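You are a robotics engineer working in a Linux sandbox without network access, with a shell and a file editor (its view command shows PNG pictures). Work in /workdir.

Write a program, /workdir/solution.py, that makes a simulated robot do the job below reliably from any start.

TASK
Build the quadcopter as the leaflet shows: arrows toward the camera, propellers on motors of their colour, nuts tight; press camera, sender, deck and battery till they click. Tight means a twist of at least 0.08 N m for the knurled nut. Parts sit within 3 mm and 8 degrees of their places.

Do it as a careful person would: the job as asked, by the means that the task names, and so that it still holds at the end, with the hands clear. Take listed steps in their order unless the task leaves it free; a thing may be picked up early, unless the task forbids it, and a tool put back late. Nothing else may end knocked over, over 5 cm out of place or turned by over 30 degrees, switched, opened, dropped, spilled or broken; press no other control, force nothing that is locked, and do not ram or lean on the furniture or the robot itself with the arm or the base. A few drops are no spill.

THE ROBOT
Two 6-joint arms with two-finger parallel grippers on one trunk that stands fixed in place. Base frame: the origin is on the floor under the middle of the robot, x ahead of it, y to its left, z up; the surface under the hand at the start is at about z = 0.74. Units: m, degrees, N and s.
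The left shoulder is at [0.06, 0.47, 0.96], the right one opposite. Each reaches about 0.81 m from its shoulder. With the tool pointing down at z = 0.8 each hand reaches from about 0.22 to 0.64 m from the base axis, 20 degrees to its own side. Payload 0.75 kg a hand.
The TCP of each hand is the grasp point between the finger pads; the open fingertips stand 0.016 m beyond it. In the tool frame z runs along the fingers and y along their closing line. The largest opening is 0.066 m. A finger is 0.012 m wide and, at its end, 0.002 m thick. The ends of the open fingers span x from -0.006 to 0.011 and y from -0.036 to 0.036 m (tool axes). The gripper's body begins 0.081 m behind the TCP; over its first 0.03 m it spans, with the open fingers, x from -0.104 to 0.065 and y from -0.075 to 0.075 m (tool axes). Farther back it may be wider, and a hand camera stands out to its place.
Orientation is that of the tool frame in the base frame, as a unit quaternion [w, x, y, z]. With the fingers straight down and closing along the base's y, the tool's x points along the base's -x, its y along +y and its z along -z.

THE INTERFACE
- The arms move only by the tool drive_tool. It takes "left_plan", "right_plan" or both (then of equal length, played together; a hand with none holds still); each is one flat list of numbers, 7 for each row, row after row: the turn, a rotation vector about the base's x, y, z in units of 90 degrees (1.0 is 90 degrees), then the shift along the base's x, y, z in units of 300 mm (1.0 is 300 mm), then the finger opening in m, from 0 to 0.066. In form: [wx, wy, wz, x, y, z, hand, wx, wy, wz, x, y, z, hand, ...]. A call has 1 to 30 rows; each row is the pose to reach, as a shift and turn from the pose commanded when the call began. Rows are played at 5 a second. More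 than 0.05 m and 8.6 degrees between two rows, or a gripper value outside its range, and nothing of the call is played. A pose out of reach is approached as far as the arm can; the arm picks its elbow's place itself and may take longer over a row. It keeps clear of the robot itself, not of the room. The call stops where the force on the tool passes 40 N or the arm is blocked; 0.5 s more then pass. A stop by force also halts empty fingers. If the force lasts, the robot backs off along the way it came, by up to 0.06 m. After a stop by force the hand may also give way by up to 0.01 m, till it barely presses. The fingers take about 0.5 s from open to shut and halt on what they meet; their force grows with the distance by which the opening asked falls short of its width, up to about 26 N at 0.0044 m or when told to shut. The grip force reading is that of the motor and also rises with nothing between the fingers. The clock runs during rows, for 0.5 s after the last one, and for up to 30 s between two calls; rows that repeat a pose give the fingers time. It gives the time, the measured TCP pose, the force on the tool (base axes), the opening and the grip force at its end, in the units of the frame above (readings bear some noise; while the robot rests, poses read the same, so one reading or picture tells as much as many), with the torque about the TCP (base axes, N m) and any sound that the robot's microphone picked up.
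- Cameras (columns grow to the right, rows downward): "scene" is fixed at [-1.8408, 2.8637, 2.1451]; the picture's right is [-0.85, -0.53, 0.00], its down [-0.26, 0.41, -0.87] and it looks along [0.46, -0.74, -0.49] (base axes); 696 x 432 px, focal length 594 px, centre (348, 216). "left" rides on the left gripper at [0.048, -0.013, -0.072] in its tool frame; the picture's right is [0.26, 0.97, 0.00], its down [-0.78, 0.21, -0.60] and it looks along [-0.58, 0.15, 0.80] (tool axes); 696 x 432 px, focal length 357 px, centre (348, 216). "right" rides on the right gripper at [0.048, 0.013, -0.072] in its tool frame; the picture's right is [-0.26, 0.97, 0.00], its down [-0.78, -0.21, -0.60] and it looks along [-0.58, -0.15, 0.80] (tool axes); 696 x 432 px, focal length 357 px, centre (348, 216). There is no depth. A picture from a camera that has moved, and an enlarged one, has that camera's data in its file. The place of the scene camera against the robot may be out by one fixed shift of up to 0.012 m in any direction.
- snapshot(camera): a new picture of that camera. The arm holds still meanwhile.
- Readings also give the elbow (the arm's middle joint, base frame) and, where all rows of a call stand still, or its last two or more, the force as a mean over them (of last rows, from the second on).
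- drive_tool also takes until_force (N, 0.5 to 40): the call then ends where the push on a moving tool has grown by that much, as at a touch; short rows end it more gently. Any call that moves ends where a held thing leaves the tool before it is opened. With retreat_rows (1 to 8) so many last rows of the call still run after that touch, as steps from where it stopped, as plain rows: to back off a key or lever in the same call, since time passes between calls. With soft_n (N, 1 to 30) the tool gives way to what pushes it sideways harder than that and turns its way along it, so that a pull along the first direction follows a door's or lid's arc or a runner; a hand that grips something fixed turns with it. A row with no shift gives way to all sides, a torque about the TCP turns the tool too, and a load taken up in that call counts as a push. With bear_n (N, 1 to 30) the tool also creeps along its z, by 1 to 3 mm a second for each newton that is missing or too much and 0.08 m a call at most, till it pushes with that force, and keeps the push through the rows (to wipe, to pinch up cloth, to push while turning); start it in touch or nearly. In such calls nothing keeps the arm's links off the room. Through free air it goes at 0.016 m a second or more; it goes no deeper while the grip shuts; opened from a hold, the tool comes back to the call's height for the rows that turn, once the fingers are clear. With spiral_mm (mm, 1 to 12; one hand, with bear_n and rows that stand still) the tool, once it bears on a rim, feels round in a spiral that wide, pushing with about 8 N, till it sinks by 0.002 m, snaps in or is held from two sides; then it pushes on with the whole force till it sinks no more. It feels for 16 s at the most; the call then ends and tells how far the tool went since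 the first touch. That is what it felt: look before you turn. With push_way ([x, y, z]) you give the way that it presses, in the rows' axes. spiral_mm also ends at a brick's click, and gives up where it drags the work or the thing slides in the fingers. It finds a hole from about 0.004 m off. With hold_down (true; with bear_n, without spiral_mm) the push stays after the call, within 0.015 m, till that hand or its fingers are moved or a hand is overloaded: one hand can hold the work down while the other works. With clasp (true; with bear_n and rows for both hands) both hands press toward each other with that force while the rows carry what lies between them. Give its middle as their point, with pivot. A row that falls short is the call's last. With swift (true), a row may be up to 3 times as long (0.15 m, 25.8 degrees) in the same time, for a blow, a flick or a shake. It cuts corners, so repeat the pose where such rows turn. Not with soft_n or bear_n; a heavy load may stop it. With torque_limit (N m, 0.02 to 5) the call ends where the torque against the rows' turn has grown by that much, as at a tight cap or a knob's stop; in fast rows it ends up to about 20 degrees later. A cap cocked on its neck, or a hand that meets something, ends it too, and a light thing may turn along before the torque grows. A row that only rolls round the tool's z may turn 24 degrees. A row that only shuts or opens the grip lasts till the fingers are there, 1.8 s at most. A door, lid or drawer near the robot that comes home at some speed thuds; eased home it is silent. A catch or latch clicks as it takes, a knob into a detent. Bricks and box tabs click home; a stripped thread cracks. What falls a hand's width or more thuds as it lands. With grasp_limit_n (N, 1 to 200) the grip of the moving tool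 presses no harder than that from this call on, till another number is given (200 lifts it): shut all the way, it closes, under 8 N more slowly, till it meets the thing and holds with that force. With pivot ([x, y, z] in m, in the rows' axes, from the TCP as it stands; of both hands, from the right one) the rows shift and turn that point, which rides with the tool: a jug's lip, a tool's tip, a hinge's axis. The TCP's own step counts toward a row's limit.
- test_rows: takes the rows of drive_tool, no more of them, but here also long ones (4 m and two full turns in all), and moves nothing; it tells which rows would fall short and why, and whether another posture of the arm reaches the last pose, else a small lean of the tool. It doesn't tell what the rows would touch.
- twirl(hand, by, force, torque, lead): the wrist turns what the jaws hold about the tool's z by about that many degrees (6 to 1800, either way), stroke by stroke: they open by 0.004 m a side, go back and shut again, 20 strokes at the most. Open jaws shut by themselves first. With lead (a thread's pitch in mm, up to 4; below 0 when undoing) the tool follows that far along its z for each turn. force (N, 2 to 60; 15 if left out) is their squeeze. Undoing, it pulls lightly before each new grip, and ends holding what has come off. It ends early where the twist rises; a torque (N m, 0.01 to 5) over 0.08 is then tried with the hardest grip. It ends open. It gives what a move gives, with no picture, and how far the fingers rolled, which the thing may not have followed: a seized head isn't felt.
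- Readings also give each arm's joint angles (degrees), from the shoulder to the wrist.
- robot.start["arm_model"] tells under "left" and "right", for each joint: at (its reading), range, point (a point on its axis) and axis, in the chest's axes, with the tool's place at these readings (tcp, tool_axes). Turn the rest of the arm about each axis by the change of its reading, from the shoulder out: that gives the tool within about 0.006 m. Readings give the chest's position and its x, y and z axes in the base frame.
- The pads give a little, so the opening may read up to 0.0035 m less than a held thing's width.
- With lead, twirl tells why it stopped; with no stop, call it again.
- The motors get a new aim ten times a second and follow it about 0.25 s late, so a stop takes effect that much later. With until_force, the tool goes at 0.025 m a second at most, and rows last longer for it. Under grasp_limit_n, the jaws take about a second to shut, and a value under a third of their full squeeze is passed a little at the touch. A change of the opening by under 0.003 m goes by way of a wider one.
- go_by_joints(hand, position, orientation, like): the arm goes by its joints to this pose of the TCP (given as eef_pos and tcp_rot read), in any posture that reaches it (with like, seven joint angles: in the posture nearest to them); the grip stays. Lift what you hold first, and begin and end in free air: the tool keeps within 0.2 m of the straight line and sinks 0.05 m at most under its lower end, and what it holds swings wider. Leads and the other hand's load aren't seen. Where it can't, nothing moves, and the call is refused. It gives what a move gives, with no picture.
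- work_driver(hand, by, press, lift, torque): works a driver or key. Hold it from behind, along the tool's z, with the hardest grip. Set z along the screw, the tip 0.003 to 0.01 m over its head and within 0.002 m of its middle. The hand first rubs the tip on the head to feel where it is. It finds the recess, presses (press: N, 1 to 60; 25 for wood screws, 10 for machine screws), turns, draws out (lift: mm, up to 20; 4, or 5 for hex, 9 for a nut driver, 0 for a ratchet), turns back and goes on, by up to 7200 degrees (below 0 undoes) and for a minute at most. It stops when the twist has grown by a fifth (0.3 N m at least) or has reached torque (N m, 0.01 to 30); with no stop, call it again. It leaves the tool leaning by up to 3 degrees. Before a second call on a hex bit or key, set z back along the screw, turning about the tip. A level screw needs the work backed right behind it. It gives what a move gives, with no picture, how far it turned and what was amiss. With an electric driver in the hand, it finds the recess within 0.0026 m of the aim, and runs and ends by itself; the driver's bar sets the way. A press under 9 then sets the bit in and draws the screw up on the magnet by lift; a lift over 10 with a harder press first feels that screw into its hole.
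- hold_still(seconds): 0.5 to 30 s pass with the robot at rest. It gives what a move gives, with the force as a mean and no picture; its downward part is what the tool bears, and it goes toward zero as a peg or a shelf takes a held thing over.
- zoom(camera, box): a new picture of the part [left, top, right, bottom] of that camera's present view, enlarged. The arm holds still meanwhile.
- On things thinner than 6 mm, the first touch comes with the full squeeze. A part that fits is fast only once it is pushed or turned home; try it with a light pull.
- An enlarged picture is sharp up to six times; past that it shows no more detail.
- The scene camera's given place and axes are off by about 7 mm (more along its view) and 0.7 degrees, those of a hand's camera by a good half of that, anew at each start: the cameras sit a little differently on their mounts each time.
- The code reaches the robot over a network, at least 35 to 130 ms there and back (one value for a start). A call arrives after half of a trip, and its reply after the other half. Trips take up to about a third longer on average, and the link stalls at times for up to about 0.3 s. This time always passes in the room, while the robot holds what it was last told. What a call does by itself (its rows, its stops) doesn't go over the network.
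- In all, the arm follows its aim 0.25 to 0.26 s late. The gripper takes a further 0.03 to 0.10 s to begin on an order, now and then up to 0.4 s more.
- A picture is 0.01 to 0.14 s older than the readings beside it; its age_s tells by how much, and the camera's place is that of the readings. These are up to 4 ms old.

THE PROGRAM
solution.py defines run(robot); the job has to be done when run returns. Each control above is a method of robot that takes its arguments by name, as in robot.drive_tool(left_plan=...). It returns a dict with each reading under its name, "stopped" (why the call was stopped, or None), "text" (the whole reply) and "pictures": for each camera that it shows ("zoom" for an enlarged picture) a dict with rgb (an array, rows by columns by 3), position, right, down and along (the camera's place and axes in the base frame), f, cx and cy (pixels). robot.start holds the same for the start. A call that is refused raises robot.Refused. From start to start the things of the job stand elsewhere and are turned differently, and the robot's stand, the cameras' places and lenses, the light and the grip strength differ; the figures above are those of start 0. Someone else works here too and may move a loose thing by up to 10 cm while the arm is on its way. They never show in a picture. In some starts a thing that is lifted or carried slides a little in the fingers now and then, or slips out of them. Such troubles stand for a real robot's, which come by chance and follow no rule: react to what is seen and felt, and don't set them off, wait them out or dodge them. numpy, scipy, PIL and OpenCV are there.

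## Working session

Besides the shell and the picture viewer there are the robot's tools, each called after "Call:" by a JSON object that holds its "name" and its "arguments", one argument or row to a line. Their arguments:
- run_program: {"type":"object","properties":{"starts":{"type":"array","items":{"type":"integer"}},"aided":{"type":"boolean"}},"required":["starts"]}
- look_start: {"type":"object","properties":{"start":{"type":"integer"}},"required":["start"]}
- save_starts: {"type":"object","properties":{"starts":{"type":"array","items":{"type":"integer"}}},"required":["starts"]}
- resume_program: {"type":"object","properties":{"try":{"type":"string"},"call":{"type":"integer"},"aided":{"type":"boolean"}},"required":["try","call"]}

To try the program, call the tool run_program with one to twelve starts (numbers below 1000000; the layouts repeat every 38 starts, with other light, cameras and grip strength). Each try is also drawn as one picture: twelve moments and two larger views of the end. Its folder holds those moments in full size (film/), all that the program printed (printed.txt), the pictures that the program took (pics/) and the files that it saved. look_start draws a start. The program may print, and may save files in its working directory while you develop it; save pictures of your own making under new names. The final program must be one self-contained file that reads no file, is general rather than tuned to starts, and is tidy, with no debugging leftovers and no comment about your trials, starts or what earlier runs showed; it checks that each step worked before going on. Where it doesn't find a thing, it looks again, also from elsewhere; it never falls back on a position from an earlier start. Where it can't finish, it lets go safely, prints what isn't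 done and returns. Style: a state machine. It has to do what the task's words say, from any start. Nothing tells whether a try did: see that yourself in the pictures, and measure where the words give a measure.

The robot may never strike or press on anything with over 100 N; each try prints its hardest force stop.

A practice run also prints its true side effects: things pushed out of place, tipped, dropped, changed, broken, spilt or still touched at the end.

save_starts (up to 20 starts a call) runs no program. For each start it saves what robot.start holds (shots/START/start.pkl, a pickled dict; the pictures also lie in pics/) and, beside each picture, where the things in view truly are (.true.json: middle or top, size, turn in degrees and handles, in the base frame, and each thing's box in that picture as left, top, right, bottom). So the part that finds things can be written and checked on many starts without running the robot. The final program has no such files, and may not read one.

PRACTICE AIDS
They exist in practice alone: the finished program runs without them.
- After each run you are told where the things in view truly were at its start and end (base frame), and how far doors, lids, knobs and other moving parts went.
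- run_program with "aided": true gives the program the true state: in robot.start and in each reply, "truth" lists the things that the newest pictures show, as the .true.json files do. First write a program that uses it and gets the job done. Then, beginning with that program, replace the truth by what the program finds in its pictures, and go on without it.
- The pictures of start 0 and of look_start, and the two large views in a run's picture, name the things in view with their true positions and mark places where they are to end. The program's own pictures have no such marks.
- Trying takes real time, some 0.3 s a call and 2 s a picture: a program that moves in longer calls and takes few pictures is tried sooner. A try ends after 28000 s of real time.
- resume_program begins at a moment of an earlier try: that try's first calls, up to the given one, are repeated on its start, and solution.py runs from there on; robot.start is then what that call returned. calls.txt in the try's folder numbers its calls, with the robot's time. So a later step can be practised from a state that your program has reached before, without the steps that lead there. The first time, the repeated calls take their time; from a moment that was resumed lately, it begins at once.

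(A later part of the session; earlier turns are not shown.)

View /tmp/m.png

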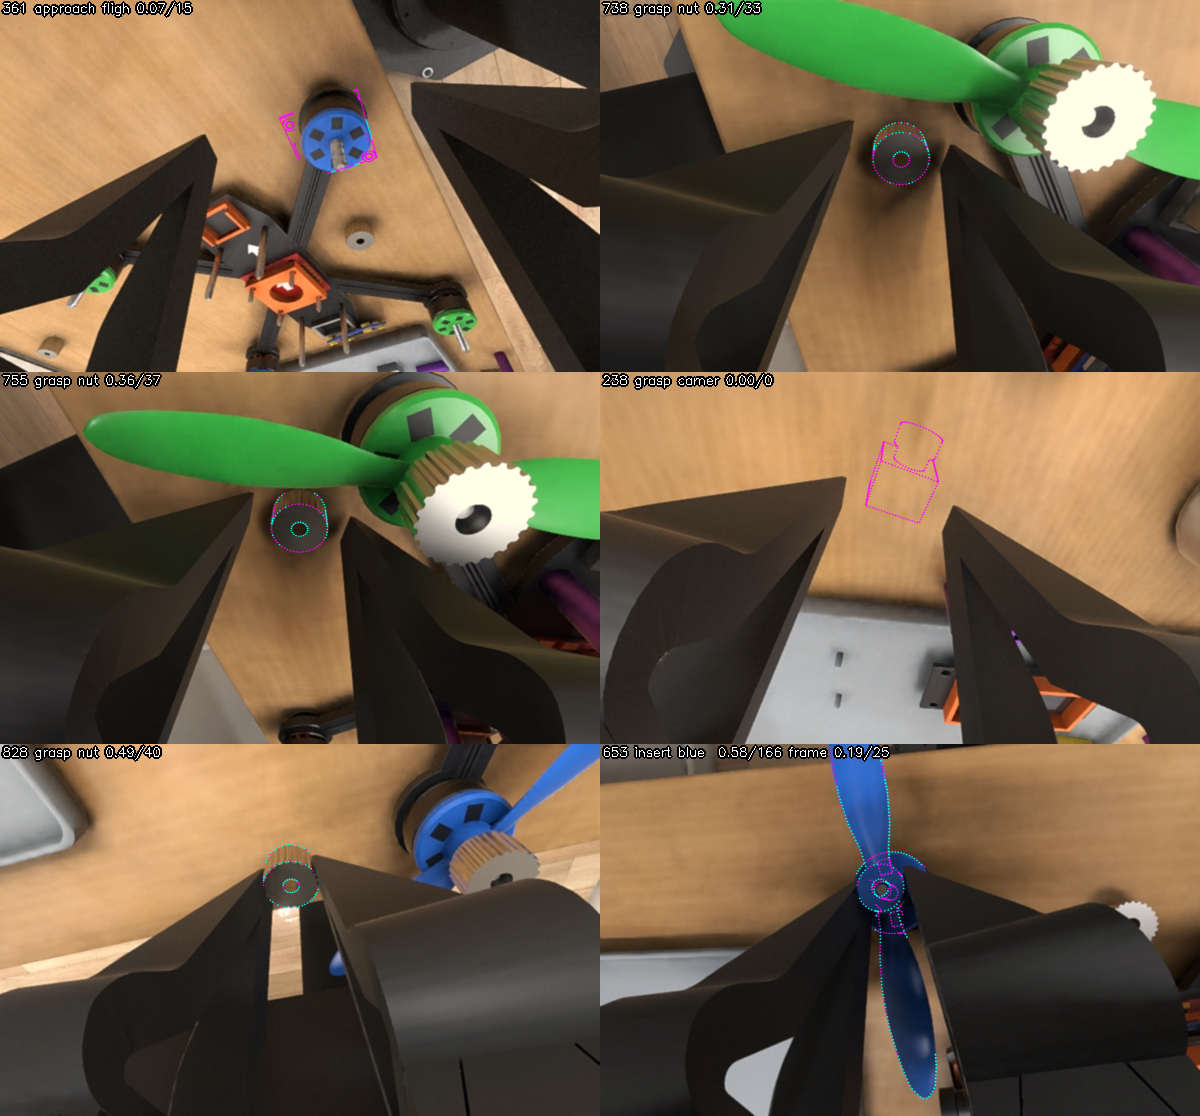

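```bash
cd /workdir; ls; ls dev src dev/src 2>/dev/null; wc -l dev/src/*.py src/*.py 2>/dev/null
```

```text
cache
dev
old
pics
runs
shots
solution.py
src
start0
dev:
__pycache__
brief.sh
build.py
core.py
dbg.py
dv.py
ed.py
exp.py
exp_survey.py
kin.py
lay.py
mf.py
models.py
mont.py
parts.py
rec.py
rp.py
sm.py
t_band.py
t_bat.py
t_det.py
t_det_sum.py
t_grip.py
t_map.py
t_miss.py
t_nut.py
t_plan.py
t_rank.py
t_show.py
t_small.py
t_why.py

src:
a_geom.py
b_solids.py
c_shapes.py
d_vision.py
e_arm.py
f_find.py
g_calib.py
h_room.py
i_plan.py
j_hand.py
k_job.py
   189 src/a_geom.py
   150 src/b_solids.py
   255 src/c_shapes.py
   255 src/d_vision.py
   146 src/e_arm.py
   179 src/f_find.py
    34 src/g_calib.py
   224 src/h_room.py
   245 src/i_plan.py
    93 src/j_hand.py
   461 src/k_job.py
  2231 total
```

```bash
cd /workdir; cat src/a_geom.py src/b_solids.py src/c_shapes.py
```

```text
"""Builds the quadcopter of the leaflet with two soft arms and their hand cameras.

Lengths are in mm and poses are 4 x 4 matrices in the base frame. Every part has its origin in
the middle of its underside, z up and its front toward -y.
"""
import enum
import functools
import itertools
from collections import namedtuple

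import cv2
import numpy as np
from scipy.spatial import ConvexHull, cKDTree
from scipy.spatial.transform import Rotation

cv2.setNumThreads(1)

# ---------------------------------------------------------------------------- geometry

TABLE = 740.0
UP = np.array([0.0, 0.0, 1.0])


def unit(v):
    v = np.asarray(v, float)
    return v / (np.linalg.norm(v, axis=-1, keepdims=True) + 1e-12)


def norm(v):
    return float(np.linalg.norm(v))


def turn(vector):
    """The rotation matrix of a rotation vector in degrees."""
    return cv2.Rodrigues(np.radians(np.asarray(vector, float)))[0]


def turn_vector(R):
    return np.degrees(Rotation.from_matrix(R).as_rotvec())


def rx(angle):
    return turn([angle, 0, 0])


def ry(angle):
    return turn([0, angle, 0])


def rz(angle):
    return turn([0, 0, angle])


def pose(p=(0, 0, 0), R=None):
    T = np.eye(4)
    T[:3, 3] = p
    if R is not None:
        T[:3, :3] = R
    return T


def inv(T):
    return pose(-T[:3, :3].T @ T[:3, 3], T[:3, :3].T)


def apply(T, points):
    return np.asarray(points, float) @ T[:3, :3].T + T[:3, 3]


def apply_all(poses, points):
    return points @ poses[:, :3, :3].transpose(0, 2, 1) + poses[:, None, :3, 3]


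def raised(T, height):
    return T + pose(height * UP) - np.eye(4)


def shifted(T, shift):
    return pose(T[:3, 3] + shift, T[:3, :3])


def nudged(T, step):
    """T turned about its own origin by step[:3] and shifted by step[3:], in base axes."""
    return pose(T[:3, 3] + step[3:], turn(step[:3]) @ T[:3, :3])


def difference(A, B):
    """The step that nudges B into A."""
    return np.r_[turn_vector(A[:3, :3] @ B[:3, :3].T), A[:3, 3] - B[:3, 3]]


def yaw_of(T):
    return float(np.degrees(np.arctan2(T[1, 0] - T[0, 1], T[0, 0] + T[1, 1])))


def tilt_of(T):
    return float(np.degrees(np.arccos(np.clip(T[2, 2], -1, 1))))


def on_table(T):
    return pose([T[0, 3], T[1, 3], TABLE], rz(yaw_of(T)))


def wrapped(angle):
    return (angle + 180.0) % 360.0 - 180.0


def swing(a, b):
    """The least rotation that takes direction a to direction b."""
    a, b = unit(a), unit(b)
    axis = np.cross(a, b)
    return turn(unit(axis) * np.degrees(np.arctan2(norm(axis), a @ b)))


def spread(tilt, yaw, side, height):
    """The covariance of a pose, from standard deviations in base axes."""
    return np.diag(np.square([tilt, tilt, yaw, side, side, height], dtype=float))


# ---------------------------------------------------------------------------- kinematics

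HANDS = ('left', 'right')
SIDE = {'left': 1.0, 'right': -1.0}
SHOULDER = {'left': np.array([60.0, 470.0, 960.0]), 'right': np.array([60.0, -470.0, 960.0])}
JOINT_SIGN = {'left': np.array([-1.0, 1, 1, -1, 1, -1]), 'right': np.ones(6)}
JOINT_LOW = np.array([-169.0, -98, 20, -80, 20, -169])
JOINT_HIGH = np.array([169.0, 68.3, 172, 80, 120, 169])
JOINT_AXES = np.eye(3)[[2, 1, 1, 2, 1, 2]]
LINKS = np.array([[0, 0, 0], [59.5, 0, 300], [0, 0, 200], [0, 0, 100], [0, 0, 104.7], [0, 0, 95]])


def link_poses(hand, q):
    """The pose of each link at its joint, and last that of the tool."""
    p, R, poses = SHOULDER[hand], np.eye(3), []
    for axis, angle, link in zip(JOINT_AXES, q, LINKS):
        R = R @ turn(axis * angle)
        poses.append(pose(p, R))
        p = p + R @ link
    return poses + [pose(p, R)]


def forward(hand, q):
    return link_poses(hand, q)[-1]


def inverse(hand, T):
    """Elbow-up joint angles for one tool pose or a stack of them; NaN where out of reach."""
    R = T[..., :3, :3]
    w = T[..., :3, 3] - 199.7 * R[..., 2] - SHOULDER[hand]
    upper, fore, crank = np.hypot(59.5, 300), 300.0, np.arctan2(59.5, 300)
    out = np.hypot(w[..., 0], w[..., 1])
    cosine = (out ** 2 + w[..., 2] ** 2 - upper ** 2 - fore ** 2) / (2 * upper * fore)
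    bend = np.arccos(np.where(np.abs(cosine) <= 1, cosine, np.nan))
    q1 = np.arctan2(w[..., 1], w[..., 0])
    q2 = (np.arctan2(out, w[..., 2]) - crank
          - np.arctan2(fore * np.sin(bend), upper + fore * np.cos(bend)))
    q3 = bend + crank
    c1, s1, c, s = np.cos(q1), np.sin(q1), np.cos(q2 + q3), np.sin(q2 + q3)
    forearm = np.stack([np.stack([c1 * c, s1 * c, -s], -1), np.stack([-s1, c1, 0 * s], -1),
                        np.stack([c1 * s, s1 * s, c], -1)], -2)
    M = forearm @ R
    q4 = np.arctan2(M[..., 1, 2], M[..., 0, 2])
    q5 = np.arccos(np.clip(M[..., 2, 2], -1, 1))
    q6 = np.arctan2(M[..., 2, 1], -M[..., 2, 0])
    return np.degrees(np.stack([q1, q2, q3, q4, q5, q6], -1))


def nominal_mount(hand):
    """The camera's pose in the tool frame."""
    return pose([48.3, -12.9 * SIDE[hand], -73.0], rz(165 * SIDE[hand]) @ ry(36.7) @ rz(-90))


def jacobian(hand, q, point):
    """The turn of the tool and the shift of a point that rides with it, per degree of each joint."""
    links = np.array(link_poses(hand, q)[:6])
    axes = np.einsum('nij,nj->ni', links[:, :3, :3], JOINT_AXES)
    return np.c_[axes, np.radians(np.cross(axes, point - links[:, :3, 3]))].T


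def slack(hand, q):
    """How far each joint sags under gravity, and how far friction keeps it behind its aim."""
    links = np.array(link_poses(hand, q))
    joints = links[:, :3, 3]
    middles = np.r_[(joints[:5] + joints[1:6]) / 2, joints[5:6]]
    weights = 9.81e-3 * np.array([0, 0.8, 0.35, 0.4, 0.15, 0.8])
    load = np.array([links[i, :3, :3] @ JOINT_AXES[i]
                     @ np.cross(UP, weights[i:] @ (middles[i:] - joints[i])) for i in range(6)])
    return (load * [0, 0.141, 0.107, 0.7, 0.3, 0],
            np.array([0.1, 0.33 + 0.064 * load[1], 0.44, 0.17, 0.22, 0.22]))
# ---------------------------------------------------------------------------- solids

(ANY, HOLE, METAL, DARK, GREY, WHITE, RED, ORANGE, YELLOW, GREEN, BLUE, PURPLE,
 ANODISED, WOOD) = range(14)


class Hull:
    """A convex solid. Its edges are sampled as (point, tangent, two face normals)."""

    def __init__(self, corners, material, traced=True):
        self.corners = np.asarray(corners, float)
        self.material, self.traced = material, traced
        hull = ConvexHull(self.corners)
        _, first, face = np.unique(hull.equations.round(5) + 0.0, axis=0, return_index=True,
                                   return_inverse=True)
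        self.normals, self.offsets = hull.equations[first, :3], -hull.equations[first, 3]
        edges = {}
        for i, (triangle, others) in enumerate(zip(hull.simplices, hull.neighbors)):
            for k, j in enumerate(others):
                if hull.equations[i, :3] @ hull.equations[j, :3] < 0.9999:
                    edges[tuple(sorted(np.delete(triangle, k)))] = face[i], face[j]
        rows = []
        for (a, b), (f, g) in sorted(edges.items()):
            a, b = self.corners[a], self.corners[b]
            count = int(norm(b - a) / 1.0 + 0.37)
            rows += [[a + (b - a) * (k + 0.5) / count, unit(b - a), self.normals[f],
                      self.normals[g]] for k in range(count)]
        self.samples = np.array(rows).reshape(-1, 4, 3)

    def edges(self, eye):
        return self.samples

    def hit(self, eye, rays):
        """Depth and surface normal where each ray enters."""
        slope = rays @ self.normals.T
        depth = (self.offsets - self.normals @ eye) / np.where(slope == 0, 1e-12, slope)
        entry = np.where(slope < 0, depth, -np.inf)
        near, far = entry.max(1), np.where(slope >= 0, depth, np.inf).min(1)
        return np.where((near < far) & (far > 0), near, np.inf), self.normals[entry.argmax(1)]

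    def distance(self, points):
        return (points @ self.normals.T - self.offsets).max(1)


class Round:
    """A cylinder along the z axis of its pose."""

    def __init__(self, T, radius, height, material, traced=True):
        self.T, self.back, self.radius, self.height = T, inv(T), radius, height
        self.material, self.traced = material, traced
        angle = np.linspace(0, 2 * np.pi, max(20, int(6.3 * radius + 0.37)), endpoint=False)
        out = np.c_[np.cos(angle), np.sin(angle), 0 * angle] @ T[:3, :3].T
        axis = np.broadcast_to(T[:3, 2], out.shape)
        self.samples = np.concatenate([
            np.stack([T[:3, 3] + radius * out + z * axis, np.cross(axis, out), out, way * axis], 1)
            for z, way in ((height, 1), (0, -1))])
        self.corners = self.samples[:, 0]

    def edges(self, eye):
        x, y, _ = apply(self.back, eye)
        half = np.arccos(min(1.0, self.radius / (np.hypot(x, y) + 1e-9)))
        count = int(self.height + 0.37)
        rows = [self.samples]
        for angle in np.arctan2(y, x) + np.array([-half, half]):
            foot = apply(self.T, [self.radius * np.cos(angle), self.radius * np.sin(angle), 0])
            P = foot + np.outer((np.arange(count) + 0.5) * self.height / max(count, 1),
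                                self.T[:3, 2])
            rows.append(np.stack([P, P * 0 + self.T[:3, 2], unit(eye - P), unit(P - eye)], 1))
        return np.concatenate(rows)

    def hit(self, eye, rays):
        e, d = apply(self.back, eye), rays @ self.T[:3, :3] + 1e-12
        a, b = d[:, 0] ** 2 + d[:, 1] ** 2, d[:, :2] @ e[:2]
        square = b * b - a * (e[:2] @ e[:2] - self.radius ** 2)
        root = np.sqrt(np.maximum(square, 0))
        lids = np.sort([-e[2] / d[:, 2], (self.height - e[2]) / d[:, 2]], axis=0)
        near, far = np.maximum((-b - root) / a, lids[0]), np.minimum((-b + root) / a, lids[1])
        normal = np.where((near > lids[0])[:, None],
                          (e + near[:, None] * d) * [1, 1, 0] / self.radius,
                          -np.sign(d[:, 2:]) * UP)
        return (np.where((square > 0) & (near < far) & (far > 0), near, np.inf),
                normal @ self.T[:3, :3].T)

    def distance(self, points):
        p = apply(self.back, points)
        return np.maximum(np.hypot(p[:, 0], p[:, 1]) - self.radius,
                          np.maximum(-p[:, 2], p[:, 2] - self.height))


def prism(outline, low, high, material, traced=True, T=np.eye(4)):
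    return Hull(apply(T, [[x, y, z] for z in (low, high) for x, y in outline]), material, traced)


def box(x, y, half_x, half_y, low, high, material, traced=True, T=np.eye(4)):
    outline = [(x + i * half_x, y + j * half_y) for i, j in ((-1, -1), (1, -1), (1, 1), (-1, 1))]
    return prism(outline, low, high, material, traced, T)


def rod(x, y, radius, low, high, material, traced=True, T=np.eye(4)):
    return Round(T @ pose([x, y, low]), radius, high - low, material, traced)


def hole(x, y, radius, z):
    return rod(x, y, radius, z - 0.02, z + 0.02, HOLE)


def arrow(tip, neck, tail, head, stem, z):
    return [prism([(0, tip), (head, neck), (-head, neck)], z - 0.5, z + 0.02, WHITE),
            box(0, (neck + tail) / 2, stem, (tail - neck) / 2, z - 0.5, z + 0.02, WHITE)]


class Shape:
    """A rigid set of solids."""

    def __init__(self, solids):
        self.solids = solids
        self.corners = np.concatenate([s.corners for s in solids])
        self.middle = (self.corners.min(0) + self.corners.max(0)) / 2
        self.radius = np.linalg.norm(self.corners - self.middle, axis=1).max()
        self.middles = np.array([(s.corners.min(0) + s.corners.max(0)) / 2 for s in solids])
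        self.radii = np.array([np.linalg.norm(s.corners - m, axis=1).max() + 0.1
                               for s, m in zip(solids, self.middles)])

    def points(self):
        """Points along the edges, some millimetres apart."""
        points = np.concatenate([self.corners] + [s.samples[:, 0] for s in self.solids])
        points = points[np.argsort(points[:, 2], kind='stable')]
        return points[np.unique(points // 7, axis=0, return_index=True)[1]]

    def edges(self, eye):
        """All edge samples, and the solid that each belongs to."""
        parts = [(s.edges(eye), i) for i, s in enumerate(self.solids) if s.traced]
        return (np.concatenate([e for e, _ in parts]),
                np.concatenate([np.full(len(e), i) for e, i in parts]))

    def cast(self, T, eye, rays):
        """Depth, solid, material and normal of the first hit of each ray, with the shape at T."""
        eye, rays = apply(inv(T), eye), rays @ T[:3, :3]
        depth, solid = np.full(len(rays), np.inf), np.full(len(rays), -1)
        normal = np.zeros((len(rays), 3))
        toward = self.middles - eye
        near = (toward ** 2).sum(1) - (unit(rays) @ toward.T) ** 2 < self.radii ** 2
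        for i in np.flatnonzero(near.any(0)):
            which = np.flatnonzero(near[:, i])
            d, n = self.solids[i].hit(eye, rays[which])
            nearer = d < depth[which]
            which = which[nearer]
            depth[which], solid[which], normal[which] = d[nearer], i, n[nearer]
        return depth, solid, np.array([s.material for s in self.solids] + [ANY])[solid], normal
# ---------------------------------------------------------------------------- the gripper

OPEN = 66.0
TIP = np.array([3.5, 0.0, 16.0])


def finger_solids(width, grow=0.0, length=48.0, traced=False):
    """The tapered ends of the two fingers and their roots, in the tool frame."""
    def section(back, bulge=0.0):
        return [[x, width / 2 + y, TIP[2] - back + (grow if back == 0 else 0)]
                for x in (-1.5 - 0.355 * back - grow, 8.5 + 0.204 * back + bulge + grow)
                for y in (0.098 * back - grow, min(1.55 + 0.435 * back, 25.5) + grow)]

    end = np.array(section(0) + section(length))
    root = np.array(section(47) + section(56, 9.5) + section(66, 10) + section(80))
    return [Hull(corners * [1, side, 1], DARK, traced and corners is end)
            for corners in (end, root) for side in (-1, 1)]


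def rectangle(x0, x1, y0, y1, z, spacing):
    xs, ys = (np.linspace(a, b, 2 + int(abs(b - a) / spacing)) for a, b in ((x0, x1), (y0, y1)))
    return [(x, y, z) for x in xs for y in ys if x in xs[[0, -1]] or y in ys[[0, -1]]]


@functools.lru_cache(None)
def gripper_points(shut, opened):
    """Points round the fingertips as they move between two openings, and round the rest."""
    def fingers(backs, spacing):
        return [point for back in backs for side in (-1, 1) for point in rectangle(
            -1.5 - 0.355 * back, 8.5 + 0.204 * back + 10 * (back > 47),
            side * (shut / 2 + 0.098 * back), side * (opened / 2 + min(1.55 + 0.435 * back, 25.5)),
            TIP[2] - back, spacing)]

    rail, camera = [(-32, 20, 77, -72), (-36, 26, 77, -98)], [(30, 60, 24, -70), (40, 68, 24, -82)]
    block = [(-104, -60, 26, -95), (-114, -60, 26, -125), (-50, 45, 45, -160), (-55, 55, 55, -220)]
    body = [point for x0, x1, y, z in rail + camera + block for point in rectangle(x0, x1, -y, y, z, 14)]
    return np.array(fingers((0, 4, 9, 15), 3.5)), np.array(fingers((22, 30, 40, 52, 66, 80), 9) + body)


# ---------------------------------------------------------------------------- the kit

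CORNERS = ((-1, -1), (1, -1), (1, 1), (-1, 1))
PLATE, MOTOR_TOP = 11.0, 30.0
STACK_PINS = [(15.25 * i, 15.25 * j) for i, j in CORNERS]
DECK_PINS = [(17.0 * i, 46.0 * j) for i, j in CORNERS]
MOTORS = [(82.0 * i, 82.0 * j) for i, j in CORNERS]
MOTOR_COLOURS = (BLUE, GREEN, BLUE, GREEN)


def fence(y, half_x, half_y, wall, low, high, material):
    return [solid for i in (-1, 1) for solid in (
        box(i * (half_x + wall / 2), y, wall / 2, half_y, low, high, material),
        box(0, y + i * (half_y + wall / 2), half_x + wall, wall / 2, low, high, material))]


def carbon(outline, low, high, T=np.eye(4)):
    """A carbon plate: its sides mirror the table, so only its top face is traced."""
    return [prism(outline, high - 0.1, high, DARK, T=T),
            prism(outline, low, high - 0.1, METAL, False, T)]


def frame_solids(colours):
    half = [(15, -77), (23.9, -52), (23.9, 52), (16, 76)]
    solids = carbon(half + [(-x, y) for x, y in half], 6, PLATE)
    for (x, y), colour in zip(MOTORS, colours):
        solids += carbon([(20, 6.9), (20, -6.9), (105, -6.9), (105, 6.9)], 6, 10.8,
                         pose(R=rz(np.degrees(np.arctan2(y, x)))))
        solids += [rod(x, y, 7, 0, 6, METAL, False),
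                   rod(x, y, 15.3, 10.7, 10.8, DARK), rod(x, y, 15.3, 6, 10.7, METAL, False),
                   rod(x, y, 13.9, 10.8, 26.4, METAL, False), rod(x, y, 13.9, 26.4, 28.9, colour),
                   rod(x, y, 13, 28.4, MOTOR_TOP, colour), rod(x, y, 2.4, MOTOR_TOP, 46, METAL)]
        solids += [box(9, 0, 2.47, 2.08, 29.6, MOTOR_TOP + 0.02, DARK,
                       T=pose([x, y, 0], rz(60 * k))) for k in range(6)]
    solids += [rod(x, y, 1.45, PLATE, 30.7, METAL) for x, y in STACK_PINS]
    solids += [rod(x, y, 1.95, PLATE, 44, METAL) for x, y in DECK_PINS]
    solids += fence(-64, 9.95, 8.45, 2.4, PLATE, 14.8, ORANGE)
    solids += [box(11.55 * i, -64, 0.8, 7.9, 14.6, 18.8, ORANGE) for i in (-1, 1)]
    solids += fence(64, 12.45, 7.45, 2.1, PLATE, 15.9, GREY)
    return solids + arrow(-40.75, -33.9, -28.7, 5.5, 1.95, PLATE)


def grommets(material):
    return [solid for x, y in STACK_PINS
            for solid in (rod(x, y, 3.1, 0, 5.65, material), hole(x, y, 1.7, 5.65))]


def power_board_solids():
    solids = [box(0, 0, 21.95, 20.95, 1.9, 3.55, RED), box(0, 0, 11.55, 13.85, 3.55, 4.9, RED)]
    for i in (-1, 1):
        solids.append(box(5 * i, 18.1, 3.05, 2.65, 3.3, 3.65, METAL))
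        solids += [box(17.5 * i, 7 * k, 2.3, 2.7, 3.3, 4.6, DARK) for k in (-1, 0, 1)]
    return solids + grommets(DARK) + arrow(-9.3, -0.87, 5.6, 6.7, 2.4, 4.9)


def flight_board_solids():
    return [box(0, 0, 18.95, 18.95, 1.95, 3.55, BLUE), box(15, 0, 2.3, 6.1, 3.55, 5.2, WHITE),
            box(0, 0, 5.05, 5.05, 3.55, 4.6, DARK, T=pose([0, 5, 0], rz(45))),
            box(-14.4, 0, 3, 4.2, 3.55, 5.8, METAL),
            *grommets(YELLOW), *arrow(-15.5, -8.4, -3, 5.7, 2.05, 3.55)]


def spacer_solids():
    return [box(0, 0, 19, 19, 0, 5, ORANGE), hole(0, 0, 10.9, 5),
            *[hole(x, y, 1.92, 5) for x, y in STACK_PINS]]


def camera_solids():
    lens = pose([0, 0, 12.2], rx(90))
    return [box(0, 0, 9.45, 7.9, 0, 19.9, WHITE), rod(0, 0, 5.4, 7.9, 12.5, DARK, T=lens),
            rod(0, 0, 6.95, 12.5, 18.1, DARK, T=lens)]


def sender_solids():
    return [box(0, 0, 12, 6.9, 0, 14.3, METAL), rod(0, 0, 3, 14.3, 20, METAL, False),
            rod(0, 0, 1.5, 20, 35.1, DARK), rod(0, 0, 5.55, 35.1, 42.2, RED),
            rod(0, 0, 4.3, 41.7, 44.1, RED)]


def deck_solids():
    return [*carbon([(22 * i, 54 * j) for i, j in CORNERS], 0, 3),
            *fence(0, 17.9, 36.45, 3, 3, 12, ORANGE), *[hole(x, y, 2.7, 3) for x, y in DECK_PINS]]


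def battery_solids():
    return [box(0, 0, 17.2, 35.7, 0.5, 29.6, YELLOW),
            *[box(0, y, 7.8, 0.5, 16.3, 24.6, DARK) for y in (-35.6, 35.6)]]


def propeller_solids(colour):
    pitch = 1 if colour == BLUE else -1
    stations = ((6, 3.2, 1.7), (12, 3.7, 2.5), (20, 5.65, 3.0), (30, 6.95, 2.8), (42, 6.9, 2.2),
                (54, 5.3, 1.35), (60, 3.75, 0.85), (63.3, 1.0, 0.1))
    cuts = [[[x, way * pitch * y, 4 + way * z + skin] for way in (-1, 1) for skin in (-0.2, 0.2)]
            for x, y, z in stations]
    return [rod(0, 0, 6.85, 0, 7.9, colour), hole(0, 0, 2.47, 7.9),
            *[Hull(np.array(a + b) * [way, way, 1], colour)
              for way in (-1, 1) for a, b in zip(cuts, cuts[1:])]]


def standoff_solids():
    return [rod(0, 0, 4.77, 0, 28, ANODISED), hole(0, 0, 2.17, 28), hole(0, 0, 2.17, 0)]


def nut_solids():
    return [rod(0, 0, 8.32, 2, 12, METAL), rod(0, 0, 7.5, 0, 2, METAL),
            hole(0, 0, 2.43, 12), hole(0, 0, 2.43, 0)]


TRAY = np.array([130.0, 150.0])
RIM = Shape(fence(0, *TRAY - 3.2, 3.2, 0, 14, GREY) + [box(0, 0, *TRAY - 3, 0, 4, GREY, False)])
TRAY_OUTLINE = Shape([box(0, 0, *TRAY - 1.5, 2.4, 13.8, GREY)])
ELECTRONICS_RESTS = Shape([*[box(x, 54, 3, 30, 4, 11, GREY) for x in (-87, -63)],
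                           *[box(70, y, 10, 10, 4, 11, GREY) for y in (-95, -25, 45)],
                           *[rod(x, y, 2, 4, 14, GREY) for x in (-90, -46) for y in (-100, -50)]])


Grasp = namedtuple('Grasp', 'T width cost')


def grasp_pose(yaw, pitch, height, aside=0.0):
    """The tool's pose on a part, leaning about the line along which it closes."""
    R = rz(yaw) @ ry(180 - pitch)
    lean = R[:, 2] * [1, 1, 0]
    return pose((height + 3 * norm(lean)) * UP + 1.2 * lean + aside * rz(yaw)[:, 0] - R @ TIP, R)


class Kind:
    """What there is to know about one kind of part.

    mark: the colour that gives it away, where that is, and the size range of its patch.
    holds: (yaw of the tool, width, fingertip heights with the best first).
    asides: how far off its middle it may be held, away from the hand's camera, and at what cost.
    entry: how far above its seat it meets the first pin or wall.
    period: the turn after which it looks the same; reversible: so it does upside down.
    twins: the turns after which it only has the same outline.
    rests: the ways it can lie besides upright; lean: how far from level it tends to lie.
    quality: the least share of its edges that must show for it to count as seen.
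    """

    def __init__(self, name, solids, mark, holds, entry=0, period=360, reversible=False, twins=(),
                 rests=(), lean=0.5, clicks=False, quality=0.2, asides=((0, 0),)):
        self.name, self.shape, self.holds, self.entry = name, Shape(solids), holds, entry
        self.colour, self.mark, self.sizes = mark[0], np.array(mark[1], float), mark[2:]
        self.period, self.twins, self.rests = period, twins, [np.eye(3), *rests]
        self.lean, self.clicks, self.quality = lean, clicks, quality
        self.height = self.shape.corners[:, 2].max()
        flips = [pose(), pose(self.height * UP, rx(180))][:1 + reversible]
        self.symmetries = np.array([pose(R=rz(yaw)) @ flip for flip in flips
                                    for yaw in range(0, 360, period or 15)])
        steepest = 90 if rests else 45
        self.grasps = [Grasp(grasp_pose(yaw + flip, pitch, height, off), width, 1.5 * rank + cost)
                       for yaw, width, heights in holds for rank, height in enumerate(heights)
                       for flip in (0, 180)[:1 + (period == 360)]
                       for pitch in range(-steepest, steepest + 1, 5) for off, cost in asides]

    def tugs(self):
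        """Crooked or far-off grasps that only serve to drag it nearer."""
        if self in FRAMES:
            holds = [(pose([x, y, 0]), yaw, 27.8, 19, 0) for x, y in MOTORS for yaw in range(0, 180, 15)]
        else:
            holds = [(pose(off * np.ptp(self.shape.corners @ rz(yaw)[:, 0]) * rz(yaw)[:, 0]), yaw + twist,
                      min(width + abs(twist) * (0.2 + width / 200), 53), heights[0], abs(twist) / 5)
                     for yaw, width, heights in self.holds for twist in (-35, -20, 0, 20, 35)
                     for off in (-0.27, 0, 0.27)]
        return [Grasp(T @ grasp_pose(yaw + flip, pitch, height), width, cost)
                for T, yaw, width, height, cost in holds for flip in (0, 180)
                for pitch in range(-45, 46, 5)]


FRAMES = [Kind('frame', frame_solids(colours), (ORANGE, (0, -64, 15), 12, 45), [(90, 47.8, (5,))])
          for colours in (MOTOR_COLOURS, MOTOR_COLOURS[::-1])]
POWER_BOARD = Kind('power board', power_board_solids(), (RED, (0, 0, 4), 30, 62),
                   [(90, 43.9, (-0.3,)), (0, 41.9, (-0.3,))], 21, twins=(90, 180, 270))
SPACER = Kind('spacer', spacer_solids(), (ORANGE, (0, 0, 3), 30, 60), [(0, 38, (1.5,))], 15.4,
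              period=90)
FLIGHT_BOARD = Kind('flight board', flight_board_solids(), (BLUE, (0, 0, 3), 25, 56),
                    [(90, 37.9, (-0.3,)), (0, 37.9, (-0.3,))], 10.4, twins=(90, 180, 270),
                    quality=0.16)
CAMERA = Kind('camera', camera_solids(), (WHITE, (0, 0, 10), 3, 24), [(90, 18.9, (12, 15.5))], 7.8,
              rests=(rx(-90), ry(90), ry(-90), ry(180)), clicks=True, quality=0.33,
              asides=((0, 0), (-3, 1), (3, 1)))
SENDER = Kind('sender', sender_solids(), (RED, (0, 0, 40), 7, 24),
              [(90, 24, (8, 11)), (0, 13.8, (8, 11))], 4.9, period=180, rests=(rx(90), ry(90)),
              clicks=True, quality=0.33, asides=((0, 0), (-3, 1), (3, 1)))
STANDOFF = Kind('standoff', standoff_solids(), (PURPLE, (0, 0, 14), 7, 60),
                [(0, 9.6, (18, 22))], 35, period=0, reversible=True, rests=(rx(90),))
DECK = Kind('deck', deck_solids(), (ORANGE, (0, 0, 8), 65, 105), [(90, 41.8, (6, 8.5))], 7,
            period=180, lean=5, clicks=True, asides=((-20, 0), (0, 5), (22, 5)))
PROPELLERS = {colour: Kind(name + ' propeller', propeller_solids(colour),
                           (colour, (0, 0, 4), 105, 145), [(0, 13.7, (3,))], 17, period=180)
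              for name, colour in (('blue', BLUE), ('green', GREEN))}
NUT = Kind('nut', nut_solids(), (HOLE, (0, 0, 12), 1.5, 10),
           [(0, 16.6, (4, 7.5))], 4, period=0, quality=0.42)
BATTERY = Kind('battery', battery_solids(), (YELLOW, (0, 0, 18), 62, 115), [(90, 34.4, (16, 21))],
               9, period=180, lean=2, clicks=True, asides=((-12, 0), (0, 3), (10, 3)))
KIT = {BATTERY: 1, DECK: 1, POWER_BOARD: 1, SPACER: 1, FLIGHT_BOARD: 1, PROPELLERS[BLUE]: 2,
       PROPELLERS[GREEN]: 2, SENDER: 1, STANDOFF: 4, NUT: 4, CAMERA: 1}
NUT_LOOSE, NUT_TIGHT = 43.0, 38.0


class Step:
    """One part's place on the frame, the part that sits there, and whether it is fast."""

    def __init__(self, kind, x, y, z):
        self.kind, self.seat, self.part, self.done = kind, pose([x, y, z]), None, False


def leaflet(frame):
    """The steps in the leaflet's order."""
    colours = MOTOR_COLOURS if frame is FRAMES[0] else MOTOR_COLOURS[::-1]
    return [Step(POWER_BOARD, 0, 0, PLATE), Step(SPACER, 0, 0, 16.6), Step(FLIGHT_BOARD, 0, 0, 21.6),
            Step(CAMERA, 0, -64, PLATE), Step(SENDER, 0, 64, PLATE),
            *[Step(STANDOFF, x, y, PLATE) for x, y in DECK_PINS], Step(DECK, 0, 0, 39),
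            *[Step(PROPELLERS[colour], x, y, MOTOR_TOP) for (x, y), colour in zip(MOTORS, colours)],
            *[Step(NUT, x, y, NUT_LOOSE) for x, y in MOTORS], Step(BATTERY, 0, 0, 42)]
```

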